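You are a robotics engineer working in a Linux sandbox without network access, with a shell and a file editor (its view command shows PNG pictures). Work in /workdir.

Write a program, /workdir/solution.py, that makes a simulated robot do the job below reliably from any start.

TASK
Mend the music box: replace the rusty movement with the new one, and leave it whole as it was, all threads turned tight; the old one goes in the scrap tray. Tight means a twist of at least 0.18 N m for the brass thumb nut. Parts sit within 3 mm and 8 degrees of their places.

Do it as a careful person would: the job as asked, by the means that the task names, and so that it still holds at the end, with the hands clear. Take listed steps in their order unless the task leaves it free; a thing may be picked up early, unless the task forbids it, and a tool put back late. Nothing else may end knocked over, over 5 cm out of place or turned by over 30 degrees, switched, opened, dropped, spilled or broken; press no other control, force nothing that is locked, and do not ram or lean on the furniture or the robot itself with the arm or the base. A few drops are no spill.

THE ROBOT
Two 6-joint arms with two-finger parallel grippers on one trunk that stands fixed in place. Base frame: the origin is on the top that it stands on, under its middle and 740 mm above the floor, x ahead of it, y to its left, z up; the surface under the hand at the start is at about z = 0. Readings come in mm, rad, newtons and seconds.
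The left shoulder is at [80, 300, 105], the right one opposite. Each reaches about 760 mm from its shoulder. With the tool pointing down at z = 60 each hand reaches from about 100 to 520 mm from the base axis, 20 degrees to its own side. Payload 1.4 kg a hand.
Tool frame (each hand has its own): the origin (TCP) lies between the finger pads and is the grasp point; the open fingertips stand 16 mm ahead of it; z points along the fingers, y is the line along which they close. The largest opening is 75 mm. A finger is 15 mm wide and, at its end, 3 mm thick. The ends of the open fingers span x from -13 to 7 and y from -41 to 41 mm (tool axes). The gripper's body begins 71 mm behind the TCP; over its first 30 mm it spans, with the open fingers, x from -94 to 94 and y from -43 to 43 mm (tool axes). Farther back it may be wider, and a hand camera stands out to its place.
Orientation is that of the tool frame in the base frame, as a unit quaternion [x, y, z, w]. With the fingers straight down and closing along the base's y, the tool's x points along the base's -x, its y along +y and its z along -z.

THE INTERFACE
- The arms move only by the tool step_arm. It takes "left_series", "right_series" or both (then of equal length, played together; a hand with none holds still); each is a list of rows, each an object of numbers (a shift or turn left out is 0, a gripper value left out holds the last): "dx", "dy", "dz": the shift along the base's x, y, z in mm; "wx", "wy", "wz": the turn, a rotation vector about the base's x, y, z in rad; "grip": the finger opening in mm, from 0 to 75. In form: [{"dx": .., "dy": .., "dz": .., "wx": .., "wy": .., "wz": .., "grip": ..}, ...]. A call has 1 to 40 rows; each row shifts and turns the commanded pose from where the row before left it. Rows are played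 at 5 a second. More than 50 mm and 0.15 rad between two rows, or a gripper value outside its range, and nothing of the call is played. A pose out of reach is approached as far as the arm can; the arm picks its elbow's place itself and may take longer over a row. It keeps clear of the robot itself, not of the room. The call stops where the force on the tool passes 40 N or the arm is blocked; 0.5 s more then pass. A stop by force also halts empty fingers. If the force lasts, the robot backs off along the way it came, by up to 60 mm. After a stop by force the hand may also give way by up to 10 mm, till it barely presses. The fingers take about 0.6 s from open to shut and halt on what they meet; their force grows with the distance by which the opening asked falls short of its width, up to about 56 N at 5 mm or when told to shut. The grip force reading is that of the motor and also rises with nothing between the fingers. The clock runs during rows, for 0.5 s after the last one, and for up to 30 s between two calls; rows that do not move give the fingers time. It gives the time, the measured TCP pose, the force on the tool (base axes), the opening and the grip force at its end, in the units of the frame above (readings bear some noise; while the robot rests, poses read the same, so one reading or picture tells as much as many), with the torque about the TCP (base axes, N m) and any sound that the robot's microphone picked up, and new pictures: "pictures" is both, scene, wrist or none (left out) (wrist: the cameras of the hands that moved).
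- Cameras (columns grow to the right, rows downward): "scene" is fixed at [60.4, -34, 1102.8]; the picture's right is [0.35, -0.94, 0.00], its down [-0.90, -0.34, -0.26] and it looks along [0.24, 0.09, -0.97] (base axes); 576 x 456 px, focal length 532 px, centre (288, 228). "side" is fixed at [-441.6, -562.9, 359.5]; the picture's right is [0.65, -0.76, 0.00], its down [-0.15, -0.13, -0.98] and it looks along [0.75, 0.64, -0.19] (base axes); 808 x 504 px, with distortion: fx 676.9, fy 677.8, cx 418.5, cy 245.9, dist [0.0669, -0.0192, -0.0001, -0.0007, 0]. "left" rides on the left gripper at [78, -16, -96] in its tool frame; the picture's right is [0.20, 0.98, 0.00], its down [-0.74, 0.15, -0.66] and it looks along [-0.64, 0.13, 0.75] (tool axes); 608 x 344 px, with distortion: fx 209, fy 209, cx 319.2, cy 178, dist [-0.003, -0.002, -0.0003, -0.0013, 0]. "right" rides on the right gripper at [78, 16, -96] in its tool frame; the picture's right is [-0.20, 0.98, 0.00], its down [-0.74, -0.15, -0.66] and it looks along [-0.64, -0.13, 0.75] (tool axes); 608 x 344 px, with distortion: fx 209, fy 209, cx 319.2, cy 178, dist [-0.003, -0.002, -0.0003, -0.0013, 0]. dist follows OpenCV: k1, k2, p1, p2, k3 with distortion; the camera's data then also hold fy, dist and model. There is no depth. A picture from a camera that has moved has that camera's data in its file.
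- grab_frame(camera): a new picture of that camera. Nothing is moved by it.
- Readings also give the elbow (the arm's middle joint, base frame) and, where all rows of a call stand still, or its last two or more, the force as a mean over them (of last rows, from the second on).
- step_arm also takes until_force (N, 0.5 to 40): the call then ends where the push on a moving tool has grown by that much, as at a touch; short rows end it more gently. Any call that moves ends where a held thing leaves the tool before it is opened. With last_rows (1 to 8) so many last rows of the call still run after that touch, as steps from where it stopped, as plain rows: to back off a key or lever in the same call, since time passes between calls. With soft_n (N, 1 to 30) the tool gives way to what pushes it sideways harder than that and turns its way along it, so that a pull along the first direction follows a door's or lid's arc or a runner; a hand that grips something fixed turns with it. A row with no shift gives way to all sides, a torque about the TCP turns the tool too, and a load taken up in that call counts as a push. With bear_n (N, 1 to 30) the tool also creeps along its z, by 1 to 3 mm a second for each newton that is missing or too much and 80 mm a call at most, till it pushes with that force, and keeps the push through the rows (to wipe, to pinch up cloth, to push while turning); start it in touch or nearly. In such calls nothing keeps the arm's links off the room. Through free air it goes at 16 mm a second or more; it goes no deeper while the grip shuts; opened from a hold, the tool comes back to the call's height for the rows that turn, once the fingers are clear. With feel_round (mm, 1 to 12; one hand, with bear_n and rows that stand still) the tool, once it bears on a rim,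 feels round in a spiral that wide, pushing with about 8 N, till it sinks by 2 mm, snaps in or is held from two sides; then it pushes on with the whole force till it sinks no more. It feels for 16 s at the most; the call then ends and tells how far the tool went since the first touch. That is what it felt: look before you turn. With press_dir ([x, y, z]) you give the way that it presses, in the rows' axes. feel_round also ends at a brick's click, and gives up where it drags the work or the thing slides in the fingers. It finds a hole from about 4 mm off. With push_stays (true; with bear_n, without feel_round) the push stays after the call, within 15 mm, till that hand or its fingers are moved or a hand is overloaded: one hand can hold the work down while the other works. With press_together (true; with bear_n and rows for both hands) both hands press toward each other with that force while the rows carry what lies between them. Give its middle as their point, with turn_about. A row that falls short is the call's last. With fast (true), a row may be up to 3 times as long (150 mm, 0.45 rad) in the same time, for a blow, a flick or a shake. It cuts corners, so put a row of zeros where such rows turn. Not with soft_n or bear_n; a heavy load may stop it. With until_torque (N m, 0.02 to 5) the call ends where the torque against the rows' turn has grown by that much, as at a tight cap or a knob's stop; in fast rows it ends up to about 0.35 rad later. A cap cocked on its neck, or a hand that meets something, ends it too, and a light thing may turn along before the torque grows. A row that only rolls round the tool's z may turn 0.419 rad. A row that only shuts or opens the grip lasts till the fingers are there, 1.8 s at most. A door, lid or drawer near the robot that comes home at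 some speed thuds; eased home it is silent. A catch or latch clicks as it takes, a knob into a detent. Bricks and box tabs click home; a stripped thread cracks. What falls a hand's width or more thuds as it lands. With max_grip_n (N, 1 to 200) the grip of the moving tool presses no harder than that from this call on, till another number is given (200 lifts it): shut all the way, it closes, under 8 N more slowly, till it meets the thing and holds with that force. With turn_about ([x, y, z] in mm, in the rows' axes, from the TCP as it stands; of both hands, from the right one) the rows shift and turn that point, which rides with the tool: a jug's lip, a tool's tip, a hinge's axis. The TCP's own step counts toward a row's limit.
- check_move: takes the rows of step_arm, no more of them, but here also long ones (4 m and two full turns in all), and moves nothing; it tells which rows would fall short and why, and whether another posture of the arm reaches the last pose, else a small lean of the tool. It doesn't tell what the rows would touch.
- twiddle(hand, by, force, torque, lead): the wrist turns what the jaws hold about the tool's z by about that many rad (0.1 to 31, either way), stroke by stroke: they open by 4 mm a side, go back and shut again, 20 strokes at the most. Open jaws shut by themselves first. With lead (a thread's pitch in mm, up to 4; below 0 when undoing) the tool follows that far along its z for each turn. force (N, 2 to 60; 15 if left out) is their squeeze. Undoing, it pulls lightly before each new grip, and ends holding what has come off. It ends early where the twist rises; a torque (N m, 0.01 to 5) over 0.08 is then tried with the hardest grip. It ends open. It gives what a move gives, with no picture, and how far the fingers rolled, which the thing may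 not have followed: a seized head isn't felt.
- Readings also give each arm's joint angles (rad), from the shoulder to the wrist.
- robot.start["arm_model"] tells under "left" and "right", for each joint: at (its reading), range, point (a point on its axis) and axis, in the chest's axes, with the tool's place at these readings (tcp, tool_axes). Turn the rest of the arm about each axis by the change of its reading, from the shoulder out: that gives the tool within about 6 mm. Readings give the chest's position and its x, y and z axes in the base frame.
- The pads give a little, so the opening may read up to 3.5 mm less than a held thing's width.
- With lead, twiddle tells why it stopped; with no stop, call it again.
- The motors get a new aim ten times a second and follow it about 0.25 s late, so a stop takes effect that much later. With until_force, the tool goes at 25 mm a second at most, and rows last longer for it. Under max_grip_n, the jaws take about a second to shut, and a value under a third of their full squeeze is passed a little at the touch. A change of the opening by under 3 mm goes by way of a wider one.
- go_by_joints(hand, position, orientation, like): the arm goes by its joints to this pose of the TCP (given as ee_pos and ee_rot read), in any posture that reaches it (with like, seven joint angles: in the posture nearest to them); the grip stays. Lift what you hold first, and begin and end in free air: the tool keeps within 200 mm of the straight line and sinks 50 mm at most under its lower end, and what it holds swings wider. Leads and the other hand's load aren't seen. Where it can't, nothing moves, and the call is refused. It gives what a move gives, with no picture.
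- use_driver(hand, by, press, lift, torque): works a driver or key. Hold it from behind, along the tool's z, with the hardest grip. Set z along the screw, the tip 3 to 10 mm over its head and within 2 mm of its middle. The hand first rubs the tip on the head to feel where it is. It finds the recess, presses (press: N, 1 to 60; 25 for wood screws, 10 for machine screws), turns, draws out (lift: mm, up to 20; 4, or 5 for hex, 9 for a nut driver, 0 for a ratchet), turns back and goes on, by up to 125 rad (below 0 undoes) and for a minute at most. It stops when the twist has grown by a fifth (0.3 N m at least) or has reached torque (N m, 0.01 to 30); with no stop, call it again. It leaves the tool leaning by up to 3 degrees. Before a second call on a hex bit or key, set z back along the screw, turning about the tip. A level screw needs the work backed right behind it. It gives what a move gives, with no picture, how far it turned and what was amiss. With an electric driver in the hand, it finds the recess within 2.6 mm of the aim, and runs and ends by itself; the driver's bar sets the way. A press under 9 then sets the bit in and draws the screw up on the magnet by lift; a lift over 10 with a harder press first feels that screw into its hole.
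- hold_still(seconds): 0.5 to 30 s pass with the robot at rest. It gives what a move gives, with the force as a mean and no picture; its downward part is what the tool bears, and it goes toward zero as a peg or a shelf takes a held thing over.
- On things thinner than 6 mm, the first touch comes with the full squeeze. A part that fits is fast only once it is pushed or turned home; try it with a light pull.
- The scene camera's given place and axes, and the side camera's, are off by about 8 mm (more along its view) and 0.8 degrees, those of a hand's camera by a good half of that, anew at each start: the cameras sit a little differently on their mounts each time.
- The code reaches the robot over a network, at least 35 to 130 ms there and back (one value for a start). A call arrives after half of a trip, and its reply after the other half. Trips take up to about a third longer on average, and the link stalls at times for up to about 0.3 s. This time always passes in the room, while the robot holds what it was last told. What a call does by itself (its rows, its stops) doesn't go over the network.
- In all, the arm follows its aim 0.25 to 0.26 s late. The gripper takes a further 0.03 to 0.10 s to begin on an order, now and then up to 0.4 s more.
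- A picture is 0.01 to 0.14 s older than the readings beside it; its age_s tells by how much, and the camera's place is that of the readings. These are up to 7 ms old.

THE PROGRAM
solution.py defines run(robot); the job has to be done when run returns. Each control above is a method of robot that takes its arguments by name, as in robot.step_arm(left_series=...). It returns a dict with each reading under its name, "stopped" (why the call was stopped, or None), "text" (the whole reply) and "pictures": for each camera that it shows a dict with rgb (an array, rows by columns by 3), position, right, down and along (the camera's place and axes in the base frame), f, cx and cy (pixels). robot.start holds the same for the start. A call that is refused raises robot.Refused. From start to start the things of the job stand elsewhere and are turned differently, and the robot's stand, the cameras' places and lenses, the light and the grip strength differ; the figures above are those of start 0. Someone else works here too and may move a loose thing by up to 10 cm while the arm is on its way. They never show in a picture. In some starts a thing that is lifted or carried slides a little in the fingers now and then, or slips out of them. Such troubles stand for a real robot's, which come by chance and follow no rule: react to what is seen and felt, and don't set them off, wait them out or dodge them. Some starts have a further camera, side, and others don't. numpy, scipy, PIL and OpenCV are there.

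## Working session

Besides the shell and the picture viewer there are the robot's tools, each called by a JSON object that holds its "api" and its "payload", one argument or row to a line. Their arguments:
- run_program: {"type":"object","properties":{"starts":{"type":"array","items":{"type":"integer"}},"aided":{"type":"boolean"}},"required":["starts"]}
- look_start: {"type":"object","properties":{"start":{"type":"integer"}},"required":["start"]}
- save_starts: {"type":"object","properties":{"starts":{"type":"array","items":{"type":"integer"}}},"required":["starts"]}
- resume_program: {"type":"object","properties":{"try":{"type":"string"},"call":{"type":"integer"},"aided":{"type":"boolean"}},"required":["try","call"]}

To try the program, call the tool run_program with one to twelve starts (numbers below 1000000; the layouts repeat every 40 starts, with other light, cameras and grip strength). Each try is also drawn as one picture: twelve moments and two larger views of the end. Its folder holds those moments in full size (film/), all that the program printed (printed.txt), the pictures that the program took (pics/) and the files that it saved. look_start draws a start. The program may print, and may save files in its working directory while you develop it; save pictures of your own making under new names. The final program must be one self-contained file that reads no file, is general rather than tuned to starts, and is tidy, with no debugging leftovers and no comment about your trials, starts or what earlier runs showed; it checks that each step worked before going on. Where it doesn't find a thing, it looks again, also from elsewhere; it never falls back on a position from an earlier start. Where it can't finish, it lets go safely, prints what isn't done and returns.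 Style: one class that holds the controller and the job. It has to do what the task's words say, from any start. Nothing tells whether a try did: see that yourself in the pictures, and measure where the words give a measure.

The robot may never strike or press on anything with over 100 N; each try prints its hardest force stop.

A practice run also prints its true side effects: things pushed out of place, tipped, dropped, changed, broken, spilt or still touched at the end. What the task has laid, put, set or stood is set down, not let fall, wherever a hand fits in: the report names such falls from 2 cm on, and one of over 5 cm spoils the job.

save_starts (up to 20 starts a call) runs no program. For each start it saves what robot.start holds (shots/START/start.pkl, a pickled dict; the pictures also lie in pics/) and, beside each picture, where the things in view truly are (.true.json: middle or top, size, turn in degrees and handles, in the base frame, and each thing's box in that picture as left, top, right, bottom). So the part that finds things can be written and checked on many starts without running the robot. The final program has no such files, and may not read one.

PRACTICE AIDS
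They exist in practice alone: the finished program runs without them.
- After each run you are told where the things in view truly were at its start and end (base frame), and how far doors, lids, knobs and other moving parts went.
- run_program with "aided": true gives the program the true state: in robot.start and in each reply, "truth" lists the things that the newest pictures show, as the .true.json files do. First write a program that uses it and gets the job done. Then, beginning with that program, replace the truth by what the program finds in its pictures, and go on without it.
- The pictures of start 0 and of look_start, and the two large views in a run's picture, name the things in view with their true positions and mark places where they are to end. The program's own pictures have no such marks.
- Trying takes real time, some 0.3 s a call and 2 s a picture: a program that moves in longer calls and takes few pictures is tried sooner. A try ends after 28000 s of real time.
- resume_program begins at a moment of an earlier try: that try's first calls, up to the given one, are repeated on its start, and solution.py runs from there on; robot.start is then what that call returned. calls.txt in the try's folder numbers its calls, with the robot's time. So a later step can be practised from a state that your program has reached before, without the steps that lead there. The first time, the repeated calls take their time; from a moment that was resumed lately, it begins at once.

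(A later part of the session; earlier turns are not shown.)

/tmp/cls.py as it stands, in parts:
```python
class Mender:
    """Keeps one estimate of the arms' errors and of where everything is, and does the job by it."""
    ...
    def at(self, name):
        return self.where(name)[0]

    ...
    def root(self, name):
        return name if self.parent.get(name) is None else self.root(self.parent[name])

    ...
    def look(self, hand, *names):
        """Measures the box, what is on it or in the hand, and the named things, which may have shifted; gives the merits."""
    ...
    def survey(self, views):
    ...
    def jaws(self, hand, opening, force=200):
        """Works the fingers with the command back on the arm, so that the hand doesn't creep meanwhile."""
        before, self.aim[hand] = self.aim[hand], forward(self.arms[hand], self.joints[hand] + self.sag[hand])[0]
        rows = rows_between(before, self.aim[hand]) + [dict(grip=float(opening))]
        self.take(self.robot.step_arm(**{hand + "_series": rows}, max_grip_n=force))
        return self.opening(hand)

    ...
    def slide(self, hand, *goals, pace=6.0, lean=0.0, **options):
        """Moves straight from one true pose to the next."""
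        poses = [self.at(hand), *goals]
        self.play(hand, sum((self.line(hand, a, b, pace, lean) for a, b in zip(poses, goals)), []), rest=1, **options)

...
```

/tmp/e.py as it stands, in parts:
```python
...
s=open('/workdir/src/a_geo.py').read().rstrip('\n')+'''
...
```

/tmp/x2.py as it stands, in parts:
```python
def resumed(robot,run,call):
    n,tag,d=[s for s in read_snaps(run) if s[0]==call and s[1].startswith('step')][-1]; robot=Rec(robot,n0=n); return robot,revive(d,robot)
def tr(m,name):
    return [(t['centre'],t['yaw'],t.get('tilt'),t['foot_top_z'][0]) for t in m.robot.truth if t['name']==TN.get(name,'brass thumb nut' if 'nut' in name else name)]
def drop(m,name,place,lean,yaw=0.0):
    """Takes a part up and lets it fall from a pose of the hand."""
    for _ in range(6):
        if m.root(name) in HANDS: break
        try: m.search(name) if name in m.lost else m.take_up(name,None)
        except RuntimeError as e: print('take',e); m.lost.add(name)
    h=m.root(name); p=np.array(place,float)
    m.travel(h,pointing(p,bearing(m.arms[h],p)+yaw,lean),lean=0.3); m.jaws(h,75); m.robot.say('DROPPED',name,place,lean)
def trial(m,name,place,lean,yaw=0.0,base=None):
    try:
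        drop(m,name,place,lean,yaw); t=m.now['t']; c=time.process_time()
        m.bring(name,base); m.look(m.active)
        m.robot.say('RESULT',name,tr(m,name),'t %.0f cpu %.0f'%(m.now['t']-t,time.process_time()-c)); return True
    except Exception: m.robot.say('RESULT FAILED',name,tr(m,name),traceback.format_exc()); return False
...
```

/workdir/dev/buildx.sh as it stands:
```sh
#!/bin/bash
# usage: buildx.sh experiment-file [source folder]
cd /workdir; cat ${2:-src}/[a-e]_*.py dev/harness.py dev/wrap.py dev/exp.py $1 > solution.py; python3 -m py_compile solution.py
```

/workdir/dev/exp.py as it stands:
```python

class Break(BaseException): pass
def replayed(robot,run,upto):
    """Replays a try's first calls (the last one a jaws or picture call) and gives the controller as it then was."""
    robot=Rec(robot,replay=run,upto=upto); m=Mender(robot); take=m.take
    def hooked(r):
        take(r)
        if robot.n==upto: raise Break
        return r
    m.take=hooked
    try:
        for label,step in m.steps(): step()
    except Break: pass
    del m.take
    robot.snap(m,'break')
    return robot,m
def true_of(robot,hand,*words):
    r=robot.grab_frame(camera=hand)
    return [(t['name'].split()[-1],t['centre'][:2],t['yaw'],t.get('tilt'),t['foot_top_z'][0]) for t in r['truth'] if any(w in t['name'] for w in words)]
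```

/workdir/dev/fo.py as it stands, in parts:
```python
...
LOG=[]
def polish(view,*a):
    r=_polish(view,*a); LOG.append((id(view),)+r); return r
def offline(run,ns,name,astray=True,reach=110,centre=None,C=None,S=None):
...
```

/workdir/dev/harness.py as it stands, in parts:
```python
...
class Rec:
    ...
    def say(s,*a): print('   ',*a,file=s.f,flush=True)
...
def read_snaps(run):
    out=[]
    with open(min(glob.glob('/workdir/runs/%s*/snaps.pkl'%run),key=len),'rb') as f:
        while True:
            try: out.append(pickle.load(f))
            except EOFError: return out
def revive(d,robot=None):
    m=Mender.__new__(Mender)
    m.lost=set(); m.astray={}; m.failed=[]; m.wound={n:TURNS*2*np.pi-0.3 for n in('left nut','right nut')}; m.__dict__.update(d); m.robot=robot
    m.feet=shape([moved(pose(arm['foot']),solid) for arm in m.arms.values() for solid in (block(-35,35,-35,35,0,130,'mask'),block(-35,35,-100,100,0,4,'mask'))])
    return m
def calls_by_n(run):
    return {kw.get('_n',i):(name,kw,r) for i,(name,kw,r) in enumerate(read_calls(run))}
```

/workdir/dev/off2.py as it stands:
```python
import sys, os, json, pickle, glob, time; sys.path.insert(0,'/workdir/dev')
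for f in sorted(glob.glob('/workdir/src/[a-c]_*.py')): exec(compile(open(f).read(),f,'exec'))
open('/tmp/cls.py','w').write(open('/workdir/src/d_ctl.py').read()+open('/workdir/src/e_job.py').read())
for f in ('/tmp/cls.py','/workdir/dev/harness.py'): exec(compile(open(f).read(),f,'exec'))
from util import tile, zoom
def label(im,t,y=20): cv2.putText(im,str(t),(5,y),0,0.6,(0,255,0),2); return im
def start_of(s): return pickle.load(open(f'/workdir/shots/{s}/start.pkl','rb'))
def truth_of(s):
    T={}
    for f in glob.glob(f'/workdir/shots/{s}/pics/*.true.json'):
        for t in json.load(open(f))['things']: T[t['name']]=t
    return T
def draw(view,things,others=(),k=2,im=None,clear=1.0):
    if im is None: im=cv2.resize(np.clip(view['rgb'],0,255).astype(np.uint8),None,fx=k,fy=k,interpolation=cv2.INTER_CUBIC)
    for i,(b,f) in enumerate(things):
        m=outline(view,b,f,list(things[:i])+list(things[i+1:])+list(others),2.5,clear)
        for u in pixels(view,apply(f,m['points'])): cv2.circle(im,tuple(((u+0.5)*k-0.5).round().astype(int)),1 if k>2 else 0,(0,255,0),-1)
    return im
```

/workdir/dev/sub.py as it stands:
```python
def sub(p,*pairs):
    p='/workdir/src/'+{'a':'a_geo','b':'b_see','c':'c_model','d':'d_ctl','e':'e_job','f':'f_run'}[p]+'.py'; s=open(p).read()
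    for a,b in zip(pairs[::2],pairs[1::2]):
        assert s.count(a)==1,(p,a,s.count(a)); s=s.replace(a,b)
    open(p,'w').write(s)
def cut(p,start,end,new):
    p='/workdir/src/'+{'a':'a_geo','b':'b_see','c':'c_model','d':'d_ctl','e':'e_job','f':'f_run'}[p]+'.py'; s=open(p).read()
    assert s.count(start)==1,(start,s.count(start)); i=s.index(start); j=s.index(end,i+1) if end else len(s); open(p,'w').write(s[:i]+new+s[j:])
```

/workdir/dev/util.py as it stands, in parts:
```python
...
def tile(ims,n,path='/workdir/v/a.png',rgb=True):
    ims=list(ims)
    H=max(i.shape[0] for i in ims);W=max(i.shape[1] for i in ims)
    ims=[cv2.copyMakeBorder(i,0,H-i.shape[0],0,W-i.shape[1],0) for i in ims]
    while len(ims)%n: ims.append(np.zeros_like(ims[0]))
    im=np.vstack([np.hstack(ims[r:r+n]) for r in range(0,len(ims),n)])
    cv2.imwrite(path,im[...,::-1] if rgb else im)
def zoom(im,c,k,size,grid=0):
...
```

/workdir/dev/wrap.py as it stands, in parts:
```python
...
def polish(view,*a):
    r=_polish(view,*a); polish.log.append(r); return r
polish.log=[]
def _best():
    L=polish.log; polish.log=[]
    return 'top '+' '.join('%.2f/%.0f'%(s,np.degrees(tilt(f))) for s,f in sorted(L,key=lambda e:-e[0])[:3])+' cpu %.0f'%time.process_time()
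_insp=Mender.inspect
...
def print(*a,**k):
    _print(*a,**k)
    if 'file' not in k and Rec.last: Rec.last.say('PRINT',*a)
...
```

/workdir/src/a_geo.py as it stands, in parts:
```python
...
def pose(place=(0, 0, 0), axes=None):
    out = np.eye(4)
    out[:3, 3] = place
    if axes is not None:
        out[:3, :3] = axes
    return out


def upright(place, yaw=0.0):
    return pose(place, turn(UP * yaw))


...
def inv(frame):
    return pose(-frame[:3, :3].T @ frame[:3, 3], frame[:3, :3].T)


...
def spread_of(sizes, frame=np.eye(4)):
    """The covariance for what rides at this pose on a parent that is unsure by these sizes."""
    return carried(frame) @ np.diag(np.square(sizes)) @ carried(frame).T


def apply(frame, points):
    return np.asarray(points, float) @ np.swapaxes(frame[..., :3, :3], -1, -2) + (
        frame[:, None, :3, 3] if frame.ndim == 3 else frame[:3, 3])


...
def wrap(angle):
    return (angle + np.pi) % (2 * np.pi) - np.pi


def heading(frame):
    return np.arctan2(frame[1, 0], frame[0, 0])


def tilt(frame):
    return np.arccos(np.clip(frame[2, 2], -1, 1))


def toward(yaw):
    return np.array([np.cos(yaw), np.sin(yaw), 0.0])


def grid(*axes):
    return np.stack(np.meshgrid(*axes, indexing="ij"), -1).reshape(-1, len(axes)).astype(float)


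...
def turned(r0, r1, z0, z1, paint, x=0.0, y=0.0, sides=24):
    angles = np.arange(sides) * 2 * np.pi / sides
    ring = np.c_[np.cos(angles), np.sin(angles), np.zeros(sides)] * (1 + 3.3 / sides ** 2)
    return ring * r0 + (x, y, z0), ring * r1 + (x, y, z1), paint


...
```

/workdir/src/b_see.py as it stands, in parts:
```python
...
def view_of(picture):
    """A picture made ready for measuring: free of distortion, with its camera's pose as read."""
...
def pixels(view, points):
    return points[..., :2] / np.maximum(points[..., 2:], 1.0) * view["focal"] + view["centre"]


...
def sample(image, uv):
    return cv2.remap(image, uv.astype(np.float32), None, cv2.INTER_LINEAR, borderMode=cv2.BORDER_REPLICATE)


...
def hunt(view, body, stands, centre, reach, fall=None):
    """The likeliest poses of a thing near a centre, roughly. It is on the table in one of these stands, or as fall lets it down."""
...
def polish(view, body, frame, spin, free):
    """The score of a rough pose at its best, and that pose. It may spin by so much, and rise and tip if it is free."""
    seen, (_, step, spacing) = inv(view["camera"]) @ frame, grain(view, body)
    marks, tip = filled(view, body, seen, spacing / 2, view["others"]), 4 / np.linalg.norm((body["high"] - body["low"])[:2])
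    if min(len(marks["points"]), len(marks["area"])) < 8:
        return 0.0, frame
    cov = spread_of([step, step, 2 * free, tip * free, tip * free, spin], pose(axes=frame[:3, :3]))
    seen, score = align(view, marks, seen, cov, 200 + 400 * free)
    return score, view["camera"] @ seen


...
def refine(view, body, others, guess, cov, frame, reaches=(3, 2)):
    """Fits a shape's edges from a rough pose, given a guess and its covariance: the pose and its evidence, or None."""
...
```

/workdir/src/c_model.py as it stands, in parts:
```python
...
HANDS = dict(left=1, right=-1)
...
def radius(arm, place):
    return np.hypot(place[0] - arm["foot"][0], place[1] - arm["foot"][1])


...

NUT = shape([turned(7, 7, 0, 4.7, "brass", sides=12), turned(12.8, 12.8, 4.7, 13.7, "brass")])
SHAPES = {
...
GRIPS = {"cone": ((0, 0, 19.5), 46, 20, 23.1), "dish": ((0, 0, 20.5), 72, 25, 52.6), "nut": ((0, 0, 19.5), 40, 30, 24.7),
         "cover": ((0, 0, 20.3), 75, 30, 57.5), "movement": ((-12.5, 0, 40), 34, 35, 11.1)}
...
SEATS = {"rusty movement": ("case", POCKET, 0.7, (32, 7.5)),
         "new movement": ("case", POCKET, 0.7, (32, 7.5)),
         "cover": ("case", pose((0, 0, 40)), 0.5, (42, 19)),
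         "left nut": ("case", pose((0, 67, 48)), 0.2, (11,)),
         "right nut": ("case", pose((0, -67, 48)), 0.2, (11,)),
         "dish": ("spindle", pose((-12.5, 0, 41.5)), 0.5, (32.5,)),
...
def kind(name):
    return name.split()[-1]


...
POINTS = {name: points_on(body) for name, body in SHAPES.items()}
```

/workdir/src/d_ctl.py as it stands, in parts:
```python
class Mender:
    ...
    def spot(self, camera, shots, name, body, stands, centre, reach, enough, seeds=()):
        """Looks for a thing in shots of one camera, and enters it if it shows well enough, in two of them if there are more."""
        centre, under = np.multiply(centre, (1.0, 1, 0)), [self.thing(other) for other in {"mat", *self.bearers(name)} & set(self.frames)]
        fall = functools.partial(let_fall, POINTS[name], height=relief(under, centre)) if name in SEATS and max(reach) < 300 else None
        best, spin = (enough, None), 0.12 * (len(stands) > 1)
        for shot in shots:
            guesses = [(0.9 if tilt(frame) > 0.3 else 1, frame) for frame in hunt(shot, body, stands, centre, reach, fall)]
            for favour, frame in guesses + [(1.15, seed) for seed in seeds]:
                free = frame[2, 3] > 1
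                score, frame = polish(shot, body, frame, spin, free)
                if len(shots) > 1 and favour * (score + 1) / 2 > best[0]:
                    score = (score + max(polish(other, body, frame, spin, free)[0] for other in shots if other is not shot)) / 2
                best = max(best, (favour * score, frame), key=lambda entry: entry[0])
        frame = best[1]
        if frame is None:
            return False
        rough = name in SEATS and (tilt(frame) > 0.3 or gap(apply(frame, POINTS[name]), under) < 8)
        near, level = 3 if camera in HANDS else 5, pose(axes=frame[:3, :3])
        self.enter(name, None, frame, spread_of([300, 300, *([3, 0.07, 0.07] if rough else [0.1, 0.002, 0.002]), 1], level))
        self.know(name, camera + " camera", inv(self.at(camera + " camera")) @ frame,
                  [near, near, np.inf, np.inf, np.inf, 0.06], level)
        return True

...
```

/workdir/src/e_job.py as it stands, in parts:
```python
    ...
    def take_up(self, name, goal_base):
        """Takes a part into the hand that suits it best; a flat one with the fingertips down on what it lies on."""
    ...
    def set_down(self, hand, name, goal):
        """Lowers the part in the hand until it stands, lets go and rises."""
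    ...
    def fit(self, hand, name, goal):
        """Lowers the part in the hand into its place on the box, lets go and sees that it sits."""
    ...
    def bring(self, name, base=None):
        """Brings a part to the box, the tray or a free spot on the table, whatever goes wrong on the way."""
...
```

```bash
cd /workdir; cat > dev/ev.sh <<'E'
#!/bin/bash
d=${1:+$(ls -d /workdir/runs/$1* | head -1)}; d=${d:-$(ls -d /workdir/runs/* | tail -1)}; echo $d
awk '/^[0-9]/{n=$1} /DROPPED|RESULT|spot |choose|PRINT|FOUND|Error|STEP|OFF/{sub(/^ +/,""); print n, $0}' $d/trace.txt | sed 's/np.float64//g; s/\.0\b//g; s/  */ /g' | cut -c1-${W:-200}
E
chmod +x dev/ev.sh; dev/ev.sh
```

```text
/workdir/runs/028_start3
214 choose cone left yaw -0.28 lean 0.00
223 DROPPED cone (430, 320, 70) 0.9
230 spot left cone True top 0.82/113 0.81/113 0.81/113 cpu 15 [417. 321. 16.] 18 tilt 110 truth [([386, 324, 9], -89, 102)]
230 FOUND cone on None
231 choose cone left yaw 0.13 lean 1.12
233 spot left cone True top 0.73/93 0.71/92 0.70/87 cpu 23 [417. 319. 15.] 33 tilt 93 truth [([386, 324, 9], -89, 102)]
234 choose cone left yaw 0.08 lean 0.84
244 free spot [335. 475. 4.28] -0.59
257 spot left cone True top 0.82/0 0.82/0 0.82/0 cpu 36 [336. 472. -0.] -40 tilt 0 truth [([328, 478, 28], 70, 0)]
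257 FOUND cone on None
257 choose cone left yaw 2.19 lean 0.00
259 spot left cone True top 0.80/0 0.80/0 0.78/119 cpu 43 [335. 474. -0.] -40 tilt 0 truth [([328, 478, 28], 70, 0)]
264 free spot [335. 475. 0.] -0.69
271 RESULT cone [([328, 477, 28], 70, 0, 0)] t 118 cpu 42
271 choose cone left yaw 2.19 lean 0.00
280 DROPPED cone (430, 320, 110) 0.5
287 spot left cone True top 0.81/0 0.81/0 0.81/0 cpu 56 [440. 319. 0.] -162 tilt 0 truth [([435, 329, 28], -54, 0)]
287 FOUND cone on None
287 choose cone left yaw 1.62 lean 0.00
289 spot left cone True top 0.80/0 0.80/0 0.78/116 cpu 64 [440. 322. 0.] -162 tilt 0 truth [([435, 329, 28], -54, 0)]
295 free spot [310. 250. 0.] 3.07
302 RESULT cone [([305, 255, 28], -76, 0, 0)] t 58 cpu 20
302 choose left nut left yaw -0.54 lean 0.00
311 DROPPED left nut (430, 320, 70) 0.9
318 spot left left nut True top 0.85/0 0.84/0 0.84/0 cpu 79 [481. 320. 0.] 140 tilt 0 truth [([478, 328, 7], -173, 180), ([231, 176, 7], -103, 0)]
318 FOUND left nut on None
318 choose left nut left yaw -1.75 lean 0.00
320 spot left left nut True top 0.81/0 0.81/0 0.81/0 cpu 84 [484. 321. 0.] 140 tilt 0 truth [([478, 328, 7], -173, 180), ([231, 176, 7], -103, 0)]
326 free spot [360. 475. 0.] -3.05
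334 RESULT left nut [([351, 478, 7], -128, 180, 0), ([231, 176, 7], -103, 0, 0)] t 51 cpu 19
334 choose left nut left yaw 2.18 lean 0.00
343 DROPPED left nut (430, 320, 130) 0.7
350 spot left left nut True top 0.86/0 0.86/0 0.86/0 cpu 97 [498. 320. 0.] 68 tilt 0 truth [([491, 328, 7], 89, 0), ([231, 176, 7], -103, 0)]
350 FOUND left nut on None
350 choose left nut left yaw -1.68 lean 0.00
352 spot left left nut True top 0.83/0 0.83/0 0.83/0 cpu 102 [497. 321. 0.] 68 tilt 0 truth [([491, 328, 7], 89, 0), ([231, 176, 7], -103, 0)]
359 free spot [360. 475. 0.] 1.97
366 RESULT left nut [([350, 479, 7], 133, 0, 0), ([231, 176, 7], -103, 0, 0)] t 52 cpu 18
366 choose left nut left yaw 2.23 lean 0.00
378 DROPPED left nut (430, 320, 140) 0.2
385 spot left left nut True top 0.85/0 0.85/0 0.85/0 cpu 117 [516. 280. -0.] -39 tilt 0 truth [([513, 290, 7], 140, 0), ([231, 176, 7], -103, 0)]
385 FOUND left nut on None
385 choose left nut left yaw 1.67 lean 0.00
387 spot left left nut True top 0.82/0 0.82/0 0.82/0 cpu 122 [518. 281. -0.] -39 tilt 0 truth [([513, 290, 7], 140, 0), ([231, 176, 7], -103, 0)]
392 free spot [360. 475. 0.] -0.69
399 RESULT left nut [([348, 480, 7], 140, 0, 0), ([231, 176, 7], -103, 0, 0)] t 53 cpu 19
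```

```bash
cd /workdir; export OMP_NUM_THREADS=1 OPENBLAS_NUM_THREADS=1; cat > /tmp/s.py <<'E'
exec(open('/workdir/dev/off2.py').read())
C=calls_by_n('028_start3'); S=read_snaps('028_start3'); ims=[]
for ns,ref in (((314,316,318,320,322,325),322),((346,348,350,352,354,358),354)):
  P=revive([s for s in S if s[0]==ref][0][2]).at('left nut')
  for n in ns:
    if C[n][0]!='grab_frame': print(n,C[n][0]); continue
    m=revive([s for s in S if s[0]==n][0][2]); v=view_of(C[n][2]['pictures']['left'])
    F=P if m.root('left nut')=='left nut' else m.at('left nut')
    c=pixels(v,apply(inv(m.at('left camera'))@F,(0,0,7))); ims.append(label(zoom(np.clip(v['rgb'],0,255).astype(np.uint8),c,3.5,(200,200)),n))
tile(ims,6)
E
python3 /tmp/s.py
```

```text
325 step_arm
358 step_arm
```

View /workdir/v/a.png

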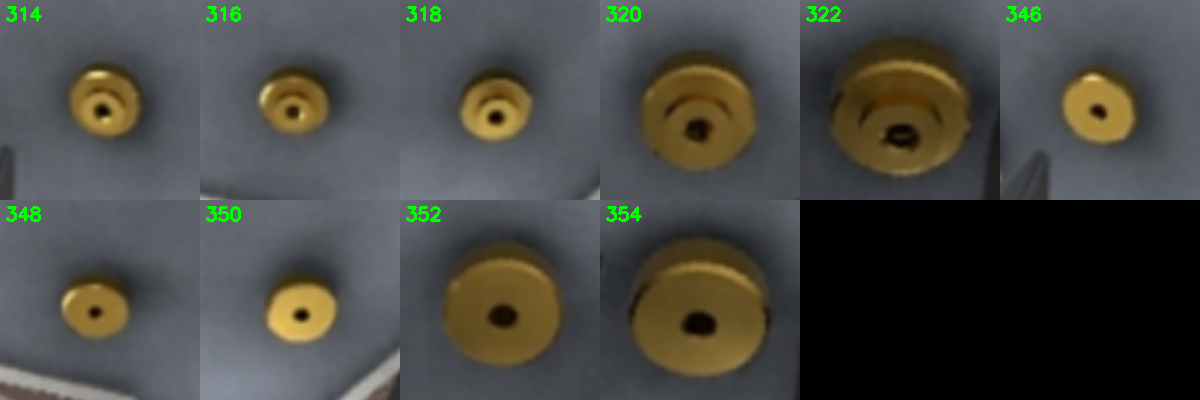

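```bash
cd /workdir; export OMP_NUM_THREADS=1 OPENBLAS_NUM_THREADS=1; cat > /tmp/p.py <<'E'
exec(open('/workdir/dev/sub.py').read())
sub('c','turned(12.8, 12.8, 4.7, 13.7, "brass")])','turned(12.8, 12.8, 4.7, 13.7, "brass"),\n             turned(2.8, 2.8, -0.03, 13.73, "dark", sides=10)])')
sub('d','free = frame[2, 3] > 1\n','free = apply(frame, POINTS[name])[:, 2].min() > 1.5 or 0.1 < tilt(frame) < 1.5 or kind(name) == "movement" and tilt(frame) > 1\n')
E
python3 /tmp/p.py; cat >> dev/fo.py <<'E'
def by_tilt():
    B={}
    for i,s,f in LOG: k=(i,int(round(np.degrees(tilt(f))/45)*45)); B[k]=max(B.get(k,0),s)
    for i in dict.fromkeys(k[0] for k in B): print('        ',{k[1]:round(float(v),2) for k,v in sorted(B.items()) if k[0]==i})
E
cat > /tmp/s.py <<'E'
exec(open('/workdir/dev/fo.py').read())
C=calls_by_n('028_start3'); S=read_snaps('028_start3')
for ns,nm in (([314,316,318],'left nut'),([320],'left nut'),([346,348,350],'left nut'),([352],'left nut'),([226,228,230],'cone'),([233],'cone')):
    m,sh=offline('028_start3',ns,nm,C=C,S=S); by_tilt()
E
python3 /tmp/s.py
```

```text
028_start3 [314, 316, 318] left nut True None [483. 320.   0.] yaw 143 tilt 0 merit 0.49 cpu 10
      0.83 [481 321   0] 0; 0.81 [484 319  14] 180; 0.77 [485 327  13] 90; 0.77 [487 313  13] 90;
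         {0: 0.83, 90: 0.76, 180: 0.81}
         {0: 0.81, 90: 0.77, 180: 0.79}
         {0: 0.83, 90: 0.76, 180: 0.81}
028_start3 [320] left nut True None [483. 321.   0.] yaw 139 tilt 0 merit 0.43 cpu 4
      0.81 [483 321   0] 0; 0.79 [484 319  14] 180; 0.73 [483 314  13] 90; 0.70 [481 331  13] 90;
         {0: 0.81, 90: 0.73, 180: 0.79}
028_start3 [346, 348, 350] left nut True None [498. 320.   0.] yaw 67 tilt 0 merit 0.64 cpu 9
      0.84 [498 320   0] 0; 0.79 [505 328  13] 90; 0.78 [501 320  14] 180; 0.78 [494 313  13] 90;
         {0: 0.84, 90: 0.76, 180: 0.76}
         {0: 0.84, 90: 0.78, 180: 0.78}
         {0: 0.84, 90: 0.79, 180: 0.78}
028_start3 [352] left nut True None [497. 321.   0.] yaw 66 tilt 0 merit 0.56 cpu 3
      0.84 [497 321   0] 0; 0.72 [497 319  14] 180; 0.71 [497 314  13] 90; 0.71 [508 321  13] 90;
         {0: 0.84, 90: 0.71, 180: 0.72}
028_start3 [226, 228, 230] cone True None [419. 320.  14.] yaw 4 tilt 101 merit 0.71 cpu 10
      0.81 [419 319  14] 101; 0.66 [403 319   0] 0; 0.55 [370 312  14] 101; 0.54 [406 319  14] 101;
         {0: 0.53, 90: 0.8}
         {0: 0.66, 90: 0.79}
         {0: 0.54, 90: 0.81}
028_start3 [233] cone True None [422. 319.  14.] yaw 3 tilt 101 merit 0.64 cpu 5
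      0.68 [422 319  14] 101; 0.64 [408 318  14] 101; 0.46 [438 324  14] 101; 0.41 [393 316   0] 0;
         {0: 0.41, 90: 0.68}
```

```bash
cd /workdir; export OMP_NUM_THREADS=1 OPENBLAS_NUM_THREADS=1; cat > /tmp/s.py <<'E'
exec(open('/workdir/dev/fo.py').read())
C=calls_by_n('028_start3'); S=read_snaps('028_start3')
def hole(sh,f):
    g=inv(sh['camera'])@f; top=(0,0,13.7*(f[2,2]>0))
    uv=pixels(sh,apply(g,top+grid([-1,0,1],[-1,0,1],[0])))[None]; ring=pixels(sh,apply(g,top+5*np.array([toward(a) for a in np.arange(8)*.785])))[None]
    return float(sample(sh['tint'],ring)[...,0].mean()-sample(sh['tint'],uv)[...,0].mean())
for ns,nm in (([314,316,318],'left nut'),([320],'left nut'),([346,348,350],'left nut'),([352],'left nut'),([381,383,385],'left nut'),([387],'left nut')):
    m,shots=offline('028_start3',ns,nm,C=C,S=S)
    for sh in shots:
        B={}
        for i,s,f in LOG:
            k=int(round(np.degrees(tilt(f))/90)*90)
            if i==id(sh) and s>B.get(k,(0,))[0]: B[k]=(s,f)
        out=[]
        for k,(s,f) in sorted(B.items()):
            g=inv(sh['camera'])@f; r=refine(sh,NUT,sh['others'],g,spread_of([2,2,0.1,.002,.002,.1],pose(axes=f[:3,:3])),g)
            out.append('%d: %.2f merit %.2f hole %.2f'%(k,s,r[3],hole(sh,sh['camera']@r[0])))
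        print('        ',*out,sep=' | ')
E
python3 /tmp/s.py | grep -v "^      0"
```

```text
028_start3 [314, 316, 318] left nut True None [483. 320.   0.] yaw 143 tilt 0 merit 0.49 cpu 10
         | 0: 0.83 merit 0.37 hole 0.41 | 90: 0.76 merit 0.27 hole 0.54 | 180: 0.81 merit 0.53 hole 0.76
         | 0: 0.81 merit 0.48 hole 0.25 | 90: 0.77 merit 0.40 hole -0.00 | 180: 0.79 merit 0.61 hole 0.54
         | 0: 0.83 merit 0.52 hole 0.26 | 90: 0.76 merit 0.30 hole -0.01 | 180: 0.81 merit 0.66 hole 0.83
028_start3 [320] left nut True None [483. 321.   0.] yaw 139 tilt 0 merit 0.43 cpu 4
         | 0: 0.81 merit 0.35 hole 0.38 | 90: 0.73 merit 0.21 hole -0.08 | 180: 0.79 merit 0.53 hole 0.60
028_start3 [346, 348, 350] left nut True None [498. 320.   0.] yaw 67 tilt 0 merit 0.64 cpu 10
         | 0: 0.84 merit 0.56 hole 0.73 | 90: 0.76 merit 0.33 hole 0.01 | 180: 0.76 merit 0.40 hole 0.20
         | 0: 0.84 merit 0.64 hole 0.61 | 90: 0.78 merit 0.26 hole -0.00 | 180: 0.78 merit 0.44 hole 0.10
         | 0: 0.84 merit 0.66 hole 0.81 | 90: 0.79 merit 0.24 hole -0.02 | 180: 0.78 merit 0.48 hole 0.27
028_start3 [352] left nut True None [497. 321.   0.] yaw 66 tilt 0 merit 0.56 cpu 4
         | 0: 0.84 merit 0.56 hole 0.63 | 90: 0.71 merit 0.22 hole 0.01 | 180: 0.72 merit 0.25 hole 0.38
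028_start3 [381, 383, 385] left nut True None [517. 280.   0.] yaw -11 tilt 0 merit 0.73 cpu 11
         | 0: 0.85 merit 0.48 hole 0.80 | 90: 0.78 merit 0.29 hole -0.03 | 180: 0.76 merit 0.45 hole 0.33
         | 0: 0.62 merit 0.62 hole 0.50 | 90: 0.58 merit 0.28 hole 0.22 | 180: 0.59 merit 0.33 hole 0.21
         | 0: 0.69 merit 0.70 hole 0.72 | 90: 0.67 merit 0.27 hole -0.16 | 180: 0.66 merit 0.52 hole 0.16
028_start3 [387] left nut True None [518. 281.  -0.] yaw -41 tilt 0 merit 0.57 cpu 3
         | 0: 0.83 merit 0.59 hole 0.60 | 90: 0.71 merit 0.25 hole 0.00 | 180: 0.72 merit 0.27 hole 0.09
```

```bash
cd /workdir; export OMP_NUM_THREADS=1 OPENBLAS_NUM_THREADS=1; cat > /tmp/p.py <<'E'
exec(open('/workdir/dev/sub.py').read())
sub('b','''    """The score of a rough pose at its best, and that pose. It may spin by so much, and rise and tip if it is free."""''',
'''    """A rough pose at its best, with its score and its edges' merit. It may spin by so much, and rise and tip if it is free."""''',
'''        return 0.0, frame
''','''        return frame, np.zeros(2)
''','''    return score, view["camera"] @ seen
''','''    fit = refine(view, body, view["others"], seen, cov / 4, seen) if score > 0.2 else None
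    return view["camera"] @ seen, np.array([score, fit[3] if fit else 0.0])
''')
cut('d','        best, spin = ','        if frame is None:','''        found, spin = [(0.0, None)], 0.12 * (len(stands) > 1)
        for shot in shots:
            for number, frame in enumerate([*seeds, *hunt(shot, body, stands, centre, reach, fall)]):
                perched = apply(frame, POINTS[name])[:, 2].min() > 6 or 0.1 < tilt(frame) < 1.5
                free = name in SEATS and (perched or kind(name) == "movement" and frame[2, 3] > 1)
                frame, grades = polish(shot, body, frame, spin, free)
                if len(shots) > 1 and grades[0] > enough:
                    grades = (grades + max((polish(other, body, frame, spin, free)[1] for other in shots if other is not shot), key=sum)) / 2
                favour = 1.15 if number < len(seeds) else 0.9 if perched else 1
                if favour * grades[0] > enough:
                    found.append((favour * grades[0] * (0.5 + grades[1]), frame))
        frame = max(found, key=lambda entry: entry[0])[1]
''')
E
python3 /tmp/p.py; python3 - <<'E'
s=open('/workdir/dev/fo.py').read()
s=s.replace("LOG.append((id(view),)+r)","LOG.append((id(view),r[1][0]*(0.5+r[1][1]),r[0]))")
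open('/workdir/dev/fo.py','w').write(s)
s=open('/workdir/dev/wrap.py').read()
s=s.replace("polish.log.append(r)","polish.log.append((r[1][0]*(0.5+r[1][1]),r[0],r[1]))").replace("'%.2f/%.0f'%(s,np.degrees(tilt(f))) for s,f in sorted(L,key=lambda e:-e[0])[:3]","'%.2f,%.2f/%.0f'%(*g,np.degrees(tilt(f))) for s,f,g in sorted(L,key=lambda e:-e[0])[:2]")
open('/workdir/dev/wrap.py','w').write(s)
E
cat > dev/surv.py <<'E'
exec(open('/workdir/dev/fo.py').read())
for s in map(int,sys.argv[1:]):
    st=start_of(s); T=truth_of(s)
    class R: start=st
    m=Mender(R); t=time.process_time(); miss=m.survey({'scene':view_of(st['pictures']['scene'])}); out=[]
    for n,t_,dy,per in (('board','music box case',90,180),('tray','scrap tray',0,180),('mat','blue parts mat',0,90),('leaflet','leaflet',90,180),('new movement','new movement',0,360)):
        if n in m.frames:
            e=np.linalg.norm(m.at(n)[:2,3]-T[t_]['centre'][:2]); a=(np.degrees(heading(m.at(n)))-T[t_]['yaw']-dy+per/2)%per-per/2
            if e>45 or abs(a)>15: out.append('%s %.0f %.0f'%(n,e,a))
    if out or miss: print(s,'missing',miss,'off',out,flush=True)
print('cpu',time.process_time())
E
cat > /tmp/s.py <<'E'
exec(open('/workdir/dev/fo.py').read())
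C=calls_by_n('028_start3'); S=read_snaps('028_start3')
for ns,nm in (([314,316,318],'left nut'),([346,348,350],'left nut'),([226,228,230],'cone'),([283,285,287],'cone')):
    m,sh=offline('028_start3',ns,nm,C=C,S=S)
m,sh=offline('024_start46',[460,462,464],'dish')
m,sh=offline('020_start3',[171],'right nut')
E
python3 /tmp/s.py & python3 dev/surv.py $(seq 56 74); wait; python3 dev/surv.py $(seq 75 94) & python3 dev/surv.py $(seq 0 19); wait
```

```text
028_start3 [314, 316, 318] left nut True None [484. 319.  14.] yaw -41 tilt 180 merit 0.65 cpu 13
      0.90 [484 319  14] 180; 0.80 [482 320   0] 0; 0.71 [484 314  13] 90; 0.66 [470 316  13] 90;
028_start3 [346, 348, 350] left nut True None [498. 320.  -0.] yaw 69 tilt 0 merit 0.66 cpu 13
      0.96 [498 320   0] 0; 0.77 [499 318  14] 180; 0.74 [505 317  13] 90; 0.67 [487 315  13] 90;
028_start3 [226, 228, 230] cone True None [419. 320.  14.] yaw 4 tilt 101 merit 0.71 cpu 13
      0.98 [419 319  14] 101; 0.40 [403 319   0] 0; 0.38 [370 312  14] 101; 0.36 [406 319  14] 101;
028_start3 [283, 285, 287] cone True None [441. 321.   0.] yaw -165 tilt 0 merit 0.59 cpu 11
      0.90 [441 321   0] 0; 0.76 [435 330  14] 101; 0.72 [439 308  14] 101; 0.58 [430 319  14] 101;
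024_start46 [460, 462, 464] dish True None [280. 322.   0.] yaw -63 tilt 0 merit 0.54 cpu 5
      0.68 [279 320   0] 0; 0.25 [295 274   2] 4; 0.25 [326 246  20] 6; 0.25 [344 233  15] 26;
020_start3 [171] right nut True case [342.  10.  66.] yaw -1 tilt 3 merit 0.61 cpu 8
      0.76 [342  10  66] 3; 0.64 [356 -21  30] 77; 0.58 [324  18  83] 66; 0.52 [343  25  81] 77;
62 missing [] off ['new movement 6 -178']
74 missing [] off ['new movement 21 -170']
cpu 372.003541206
Still running in the background as job /tmp/bash_jobs.1000/7ad13fff21dc (pid 8332).
```

```bash
cd /workdir; tail -n +15 /tmp/bash_jobs.1000/7ad13fff21dc/stdout; cat > /tmp/x.py <<'E'
def run(robot):
    robot,m=resumed(robot,'024_start3',213)
    for name,place,lean in (('left nut',(430,320,70),0.9),('left nut',(420,320,60),0.8),('left nut',(420,320,100),1.0),('new movement',(200,-150,90),0.9),('new movement',(190,-140,130),1.1),('new movement',(200,-150,150),0.7)):
        if not trial(m,name,place,lean): break
E
sed -i 's/(200,-150,90)/(380,-330,90)/; s/(190,-140,130)/(380,-330,130)/; s/(200,-150,150)/(380,-330,150)/' /tmp/x.py; python3 - <<'E'
s=open('/workdir/dev/dx.py').read()
s=s.replace("""    h=m.root(name); p=np.array(place,float)
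""","""    h=m.root(name); p=np.array(place,float)
    if radius(m.arms[h],p)>520:
        m.set_down(h,name,upright((220,0,0))); m.failed=[(h,np.eye(4))]*30; return drop(m,name,place,lean,yaw)
""")
open('/workdir/dev/dx.py','w').write(s)
E
cat dev/dx.py /tmp/x.py > /tmp/x2.py; dev/buildx.sh /tmp/x2.py
```

```text
cpu 372.003541206
90 missing [] off ['new movement 6 -179']
cpu 421.800765574
cpu 428.009745596
```

{"api": "resume_program", "payload": {
  "try": "024_start3",
  "call": 213,
  "aided": true
}}

```text
start 3: the program ran to its end; ended at 1362 s after 310 calls; force stops 0; side effects: none; picture: runs/029_start3/film.png
truly, at the start (base frame, mm): new movement middle [180.0, -48.0, 37.0], turned 19.0 degrees; pale wooden cover middle [340.0, 80.0, 58.0], turned -90.0 degrees; silver ring dish middle [340.0, 80.0, 70.0], turned -90.0 degrees; pink ring cone middle [340.0, 80.0, 103.0], turned -90.0 degrees; brass thumb nut middle [340.0, 147.0, 69.0], turned -90.0 degrees; brass thumb nut middle [340.0, 13.0, 69.0], turned -90.0 degrees; music scrap top [414.0, -133.0, 4.0], turned -90.0 degrees; scrap tray middle [414.0, -133.0, 11.0], turned -90.0 degrees; blue parts mat middle [290.0, -130.0, 3.0], turned -90.0 degrees; music box case middle [340.0, 80.0, 44.0], turned -90.0 degrees; leaflet middle [631.0, 148.0, 133.0], turned -91.0 degrees
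truly, at the end (base frame, mm): new movement middle [399.0, -392.0, 37.0], turned -30.0 degrees; pale wooden cover middle [330.0, 400.0, 4.0], turned 0.0 degrees; silver ring dish middle [404.0, 250.0, 6.0], turned -113.0 degrees; pink ring cone middle [329.0, 251.0, 28.0], turned -90.0 degrees; brass thumb nut middle [279.0, 305.0, 7.0], turned 23.0 degrees; brass thumb nut middle [231.0, 176.0, 7.0], turned -103.0 degrees; rusty movement middle [415.0, -135.0, 41.0], turned -91.0 degrees; music scrap top [414.0, -133.0, 4.0], turned -90.0 degrees; scrap tray middle [414.0, -133.0, 11.0], turned -90.0 degrees; blue parts mat middle [290.0, -130.0, 3.0], turned -90.0 degrees; music box case middle [340.0, 80.0, 44.0], turned -90.0 degrees
Trying again: no hand can get at the new movement
Trying again: no hand can get at the new movement
```

```bash
cd /workdir; W=170 dev/ev.sh | sed 's/, (\[231, 176, 7\].*//'
```

```text
/workdir/runs/029_start3
214 choose left nut left yaw 1.56 lean 0.00
223 DROPPED left nut (430, 320, 70) 0.9
230 spot left left nut True top 0.81,0.65/180 0.81,0.60/180 cpu 16 [488. 327. 14.] -137 tilt 180 truth [([480, 335, 7], -52, 180)
230 FOUND left nut on None
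230 choose left nut left yaw -1.29 lean 2.34
232 spot left left nut True top 0.75,0.41/180 0.75,0.41/180 cpu 22 [486. 328. 14.] -137 tilt 180 truth [([480, 335, 7], -52, 180)
240 free spot [360. 475. 16.] 0.97
253 spot left left nut True top 0.85,0.66/0 0.85,0.64/0 cpu 37 [351. 479. 0.] 55 tilt 0 truth [([342, 484, 7], -16, 0)
253 FOUND left nut on None
253 choose left nut left yaw -1.13 lean 0.00
255 spot left left nut True top 0.85,0.57/0 0.85,0.57/0 cpu 43 [350. 478. -0.] 54 tilt 0 truth [([342, 484, 7], -16, 0)
260 free spot [335. 475. 0.03] 0.94
267 RESULT left nut [([326, 481, 7], -15, 0, 0)
267 choose left nut left yaw 2.25 lean 0.00
276 DROPPED left nut (420, 320, 60) 0.8
283 spot left left nut True top 0.81,0.64/180 0.81,0.63/180 cpu 59 [470. 323. 14.] 101 tilt 180 truth [([463, 331, 7], -31, 180)
283 FOUND left nut on None
283 choose left nut left yaw 0.01 lean 2.34
285 spot left left nut True top 0.75,0.39/180 0.75,0.40/180 cpu 65 [472. 325. 14.] 99 tilt 180 truth [([463, 331, 7], -31, 180)
293 free spot [360. 475. 15.26] -2.33
306 spot left left nut True top 0.85,0.61/0 0.85,0.61/0 cpu 80 [350. 482. 0.] -134 tilt 0 truth [([343, 487, 7], -9, 0)
306 FOUND left nut on None
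306 choose left nut left yaw -1.03 lean 0.00
308 spot left left nut True top 0.85,0.55/0 0.85,0.54/0 cpu 85 [351. 482. -0.] -134 tilt 0 truth [([343, 487, 7], -9, 0)
313 free spot [335. 475. 0.03] -2.34
320 RESULT left nut [([327, 480, 7], -8, 0, 0)
320 choose left nut left yaw 2.12 lean 0.00
329 DROPPED left nut (420, 320, 100) 1
336 spot left left nut True top 0.82,0.62/180 0.82,0.62/180 cpu 99 [487. 322. 14.] -77 tilt 180 truth [([480, 330, 7], -48, 180)
336 FOUND left nut on None
336 choose left nut left yaw -1.38 lean 2.34
338 spot left left nut True top 0.73,0.38/180 0.73,0.37/180 cpu 104 [486. 321. 14.] -82 tilt 180 truth [([480, 330, 7], -48, 180)
347 free spot [285. 300. 15.88] -2.03
360 spot left left nut True top 0.86,0.64/0 0.86,0.64/0 cpu 120 [277. 290. -0.] -123 tilt 0 truth [([273, 295, 7], 24, 0)
360 FOUND left nut on None
360 choose left nut left yaw 0.47 lean 0.00
362 spot left left nut True top 0.83,0.57/0 0.83,0.56/0 cpu 126 [277. 291. -0.] -127 tilt 0 truth [([273, 295, 7], 24, 0)
367 free spot [285. 300. 0.03] -2.23
374 RESULT left nut [([279, 305, 7], 23, 0, 0)
375 choose new movement left yaw 0.34 lean 0.00
377 spot left new movement True top 0.77,0.47/0 0.77,0.46/0 cpu 137 [179. -51. 0.] 17 tilt 0 truth [([180, -48, 37], 19, 0)]
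390 choose new movement right yaw 2.63 lean 0.00
400 DROPPED new movement (380, -330, 90) 0.9
407 spot right new movement True top 0.72,0.51/0 0.71,0.52/0 cpu 197 [ 424. -385. -0.] 91 tilt 0 truth [([438, -373, 37], 93, 0)]
407 FOUND new movement on None
407 choose new movement right yaw 1.33 lean 0.00
409 spot right new movement True top 0.78,0.62/0 0.77,0.63/0 cpu 210 [ 424. -383. 0.] 92 tilt 0 truth [([438, -373, 37], 93, 0)]
417 free spot [ 385. -375. 0.] 1.59
424 RESULT new movement [([395, -371, 37], 92, 0, 0)] t 85 cpu 72
424 choose new movement right yaw 1.31 lean 0.00
435 DROPPED new movement (380, -330, 130) 1.1
442 spot right new movement False top 0.43,0.11/83 0.37,0.11/87 cpu 272 truth [([406, -552, 37], -17, 0)]
442 spot right new movement True top 0.76,0.52/111 0.76,0.43/0 cpu 501 [ 510. -574. 19.] -177 tilt 108 truth [([406, -552, 37], -17, 0)]
442 FOUND new movement on None
442 PRINT Trying again: no hand can get at the new movement
442 PRINT Trying again: no hand can get at the new movement
449 spot right new movement False top 0.37,0.12/99 0.35,0.15/101 cpu 560 truth [([406, -552, 37], -17, 0)]
449 spot right new movement True top 0.79,0.48/0 0.80,0.46/0 cpu 778 [ 388. -564. 0.] -19 tilt 0 truth [([406, -552, 37], -17, 0)]
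449 FOUND new movement on None
449 choose new movement right yaw -2.43 lean 0.00
451 spot right new movement True top 0.75,0.52/0 0.74,0.51/0 cpu 791 [ 388. -560. 0.] -19 tilt 0 truth [([406, -552, 37], -17, 0)]
458 free spot [ 360. -425. 0.] 0.07
465 RESULT new movement [([373, -420, 37], 5, 0, 0)] t 127 cpu 579
465 choose new movement right yaw -2.03 lean 0.00
475 DROPPED new movement (380, -330, 150) 0.7
482 spot right new movement True top 0.75,0.50/117 0.75,0.49/115 cpu 851 [ 427. -390. 17.] 66 tilt 107 truth [([408, -373, 13], 68, 108)]
482 FOUND new movement on None
483 choose new movement right yaw -0.40 lean 1.07
485 spot right new movement True top 0.72,0.57/94 0.76,0.45/96 cpu 867 [ 427. -393. 19.] -106 tilt 94 truth [([408, -373, 13], 68, 108)]
485 choose new movement right yaw -0.30 lean 1.47
487 spot right new movement True top 0.64,0.42/103 0.57,0.30/103 cpu 883 [ 428. -394. 19.] 70 tilt 103 truth [([408, -373, 13], 68, 108)]
488 choose new movement right yaw -0.38 lean 0.99
495 free spot [ 385. -400. 11.36] -0.41
509 spot right new movement True top 0.78,0.55/0 0.79,0.54/0 cpu 924 [ 391. -392. -0.] -31 tilt 0 truth [([405, -384, 37], -30, 0)]
509 FOUND new movement on None
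509 choose new movement right yaw -1.85 lean 0.00
511 spot right new movement True top 0.72,0.43/0 0.73,0.42/0 cpu 937 [ 390. -392. -0.] -31 tilt 0 truth [([405, -384, 37], -30, 0)]
516 free spot [ 385. -400. 0.] -0.55
523 RESULT new movement [([399, -392, 37], -30, 0, 0)] t 196 cpu 145
```

```bash
cd /workdir; cat >> dev/dx.py <<'E'
def trial2(m,name,shift,base='board'):
    try:
        for _ in range(4):
            if m.root(name) not in HANDS: m.take_up(name,None)
        h=m.root(name); m.slide(h,pose(shift)@m.at(h),lean=0.3); m.jaws(h,min(GRIPS[kind(name)][3]+25,75)); m.robot.say('DROPPED',name,shift); t=m.now['t']; c=time.process_time()
        m.bring(name,base); m.look(m.active)
        m.robot.say('RESULT',name,tr(m,name),'t %.0f cpu %.0f'%(m.now['t']-t,time.process_time()-c)); return True
    except Exception: m.robot.say('RESULT FAILED',name,tr(m,name),traceback.format_exc()); return False
E
grep -a "STEP [1-6] " runs/024_start50/trace.txt | cut -c1-60; cat > /tmp/x.py <<'E'
def run(robot):
    robot,m=resumed(robot,'024_start50',int([l for l in open('/workdir/runs/024_start50/trace.txt') if 'STEP 1 ' in l][0].split('call ')[1].split()[0]))
    for name,shift in (('cone',(0,0,10)),('cone',(5,0,15)),('cone',(0,15,15)),('cone',(-25,10,20))):
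        if not trial2(m,name,shift): return
    m.bring('cone')
    for name,shift in (('dish',(0,0,10)),('dish',(0,8,10)),('dish',(20,10,15)),('dish',(-35,20,15))):
        if not trial2(m,name,shift): return
E
cat dev/dx.py /tmp/x.py > /tmp/x2.py; dev/buildx.sh /tmp/x2.py
```

```text
    STEP 1 take off the cone call 2 t 31.8 real 101 cpu 26
    STEP 2 take off the dish call 28 t 81.1 real 171 cpu 31
    STEP 3 take off the left nut call 45 t 123.1 real 221 cp
    STEP 4 take off the right nut call 109 t 262.4 real 396 
    STEP 5 take off the cover call 171 t 396.3 real 584 cpu 
    STEP 6 scrap the rusty movement call 188 t 427.3 real 63
```

{"api": "resume_program", "payload": {
  "try": "024_start50",
  "call": 2,
  "aided": true
}}

```text
start 50: the program ran to its end; ended at 506 s after 112 calls; force stops 0; side effects: none; picture: runs/030_start50/film.png
truly, at the start (base frame, mm): new movement middle [39.0, -130.0, 37.0], turned -5.0 degrees; pale wooden cover middle [240.0, 30.0, 58.0], turned -90.0 degrees; silver ring dish middle [240.0, 30.0, 70.0], turned -90.0 degrees; pink ring cone middle [240.0, 30.0, 103.0], turned -90.0 degrees; brass thumb nut middle [240.0, 97.0, 69.0], turned -90.0 degrees; brass thumb nut middle [240.0, -37.0, 69.0], turned -90.0 degrees; music scrap top [390.0, -193.0, 4.0], turned -118.0 degrees; scrap tray middle [390.0, -193.0, 11.0], turned -118.0 degrees; leaflet middle [479.0, 164.0, 133.0], turned -100.0 degrees; blue parts mat middle [190.0, -180.0, 3.0], turned -90.0 degrees; music box case middle [240.0, 30.0, 44.0], turned -90.0 degrees
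truly, at the end (base frame, mm): new movement middle [39.0, -130.0, 37.0], turned -5.0 degrees; pale wooden cover middle [240.0, 30.0, 58.0], turned -90.0 degrees; silver ring dish middle [240.0, 30.0, 70.0], turned -90.0 degrees; pink ring cone middle [333.0, 21.0, 9.0], turned -135.0 degrees; brass thumb nut middle [240.0, 97.0, 69.0], turned -90.0 degrees; brass thumb nut middle [240.0, -37.0, 69.0], turned -90.0 degrees; rusty movement middle [240.0, 17.0, 59.0], turned -90.0 degrees; music scrap top [390.0, -193.0, 4.0], turned -118.0 degrees; music box case middle [240.0, 30.0, 44.0], turned -90.0 degrees; leaflet middle [479.0, 164.0, 133.0], turned -99.0 degrees; blue parts mat middle [190.0, -180.0, 3.0], turned -90.0 degrees; scrap tray middle [390.0, -193.0, 11.0], turned -118.0 degrees
Trying again: no hand can get at the cone
Trying again: no hand can get at the cone
Trying again: no hand can get at the cone
Trying again: no hand can get at the cone
Trying again: no hand can get at the cone
Trying again: no hand can get at the cone
Trying again: no hand can get at the cone
Trying again: no hand can get at the cone
Trying again: no hand can get at the cone
Trying again: no hand can get at the cone
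Trying again: no hand can get at the cone
Trying again: no hand can get at the cone
Trying again: no hand can get at the cone
Trying again: no hand can get at the cone
Trying again: no hand can get at the cone
Trying again: no hand can get at the cone
```

```bash
cd /workdir; W=150 dev/ev.sh | grep -v "FOUND.*None\|free spot"
```

```text
/workdir/runs/030_start50
14 choose cone left yaw -2.87 lean 0.00
23 DROPPED cone (0, 0, 10)
30 spot left cone True top 0.84,0.87/3 0.83,0.84/1 cpu 46 [234. 33. 73.] -110 tilt 8 truth [([240, 30, 103], -57, 0)]
30 FOUND cone on rusty movement
30 choose cone left yaw 0.44 lean 0.00
49 RESULT cone [([239, 30, 103], -36, 1, 75)] t 81 cpu 47
49 choose cone left yaw -2.86 lean 0.00
58 DROPPED cone (5, 0, 15)
65 spot left cone True top 0.76,0.47/101 0.76,0.47/101 cpu 91 [303. 44. 14.] 143 tilt 101 truth [([333, 21, 9], -135, 102)]
65 PRINT Trying again: no hand can get at the cone
65 PRINT Trying again: no hand can get at the cone
72 spot left cone True top 0.68,0.61/101 0.68,0.60/101 cpu 128 [303. 43. 14.] 144 tilt 101 truth [([333, 21, 9], -135, 102)]
72 PRINT Trying again: no hand can get at the cone
72 PRINT Trying again: no hand can get at the cone
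79 spot left cone True top 0.63,0.54/101 0.63,0.53/101 cpu 165 [304. 42. 14.] 143 tilt 101 truth [([333, 21, 9], -135, 102)]
79 PRINT Trying again: no hand can get at the cone
79 PRINT Trying again: no hand can get at the cone
86 spot left cone True top 0.77,0.46/101 0.77,0.45/101 cpu 203 [302. 42. 14.] 145 tilt 101 truth [([333, 21, 9], -135, 102)]
86 PRINT Trying again: no hand can get at the cone
86 PRINT Trying again: no hand can get at the cone
93 spot left cone True top 0.75,0.46/101 0.75,0.45/101 cpu 240 [303. 41. 14.] 146 tilt 101 truth [([333, 21, 9], -135, 102)]
93 PRINT Trying again: no hand can get at the cone
93 PRINT Trying again: no hand can get at the cone
100 spot left cone True top 0.76,0.46/101 0.75,0.46/101 cpu 277 [303. 40. 14.] 146 tilt 101 truth [([333, 21, 9], -135, 102)]
100 PRINT Trying again: no hand can get at the cone
100 PRINT Trying again: no hand can get at the cone
107 spot left cone True top 0.77,0.47/101 0.77,0.46/101 cpu 313 [303. 41. 14.] 145 tilt 101 truth [([333, 21, 9], -135, 102)]
107 PRINT Trying again: no hand can get at the cone
107 PRINT Trying again: no hand can get at the cone
114 spot left cone True top 0.77,0.50/101 0.77,0.49/101 cpu 351 [302. 42. 14.] 144 tilt 101 truth [([333, 21, 9], -135, 102)]
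114 PRINT Trying again: no hand can get at the cone
114 PRINT Trying again: no hand can get at the cone
114 RESULT FAILED cone [([333, 21, 9], -135, 102, -14)] Traceback (most recent call last):
114 raise RuntimeError("the %s couldn't be moved" % name)
114 RuntimeError: the cone couldn't be moved
```

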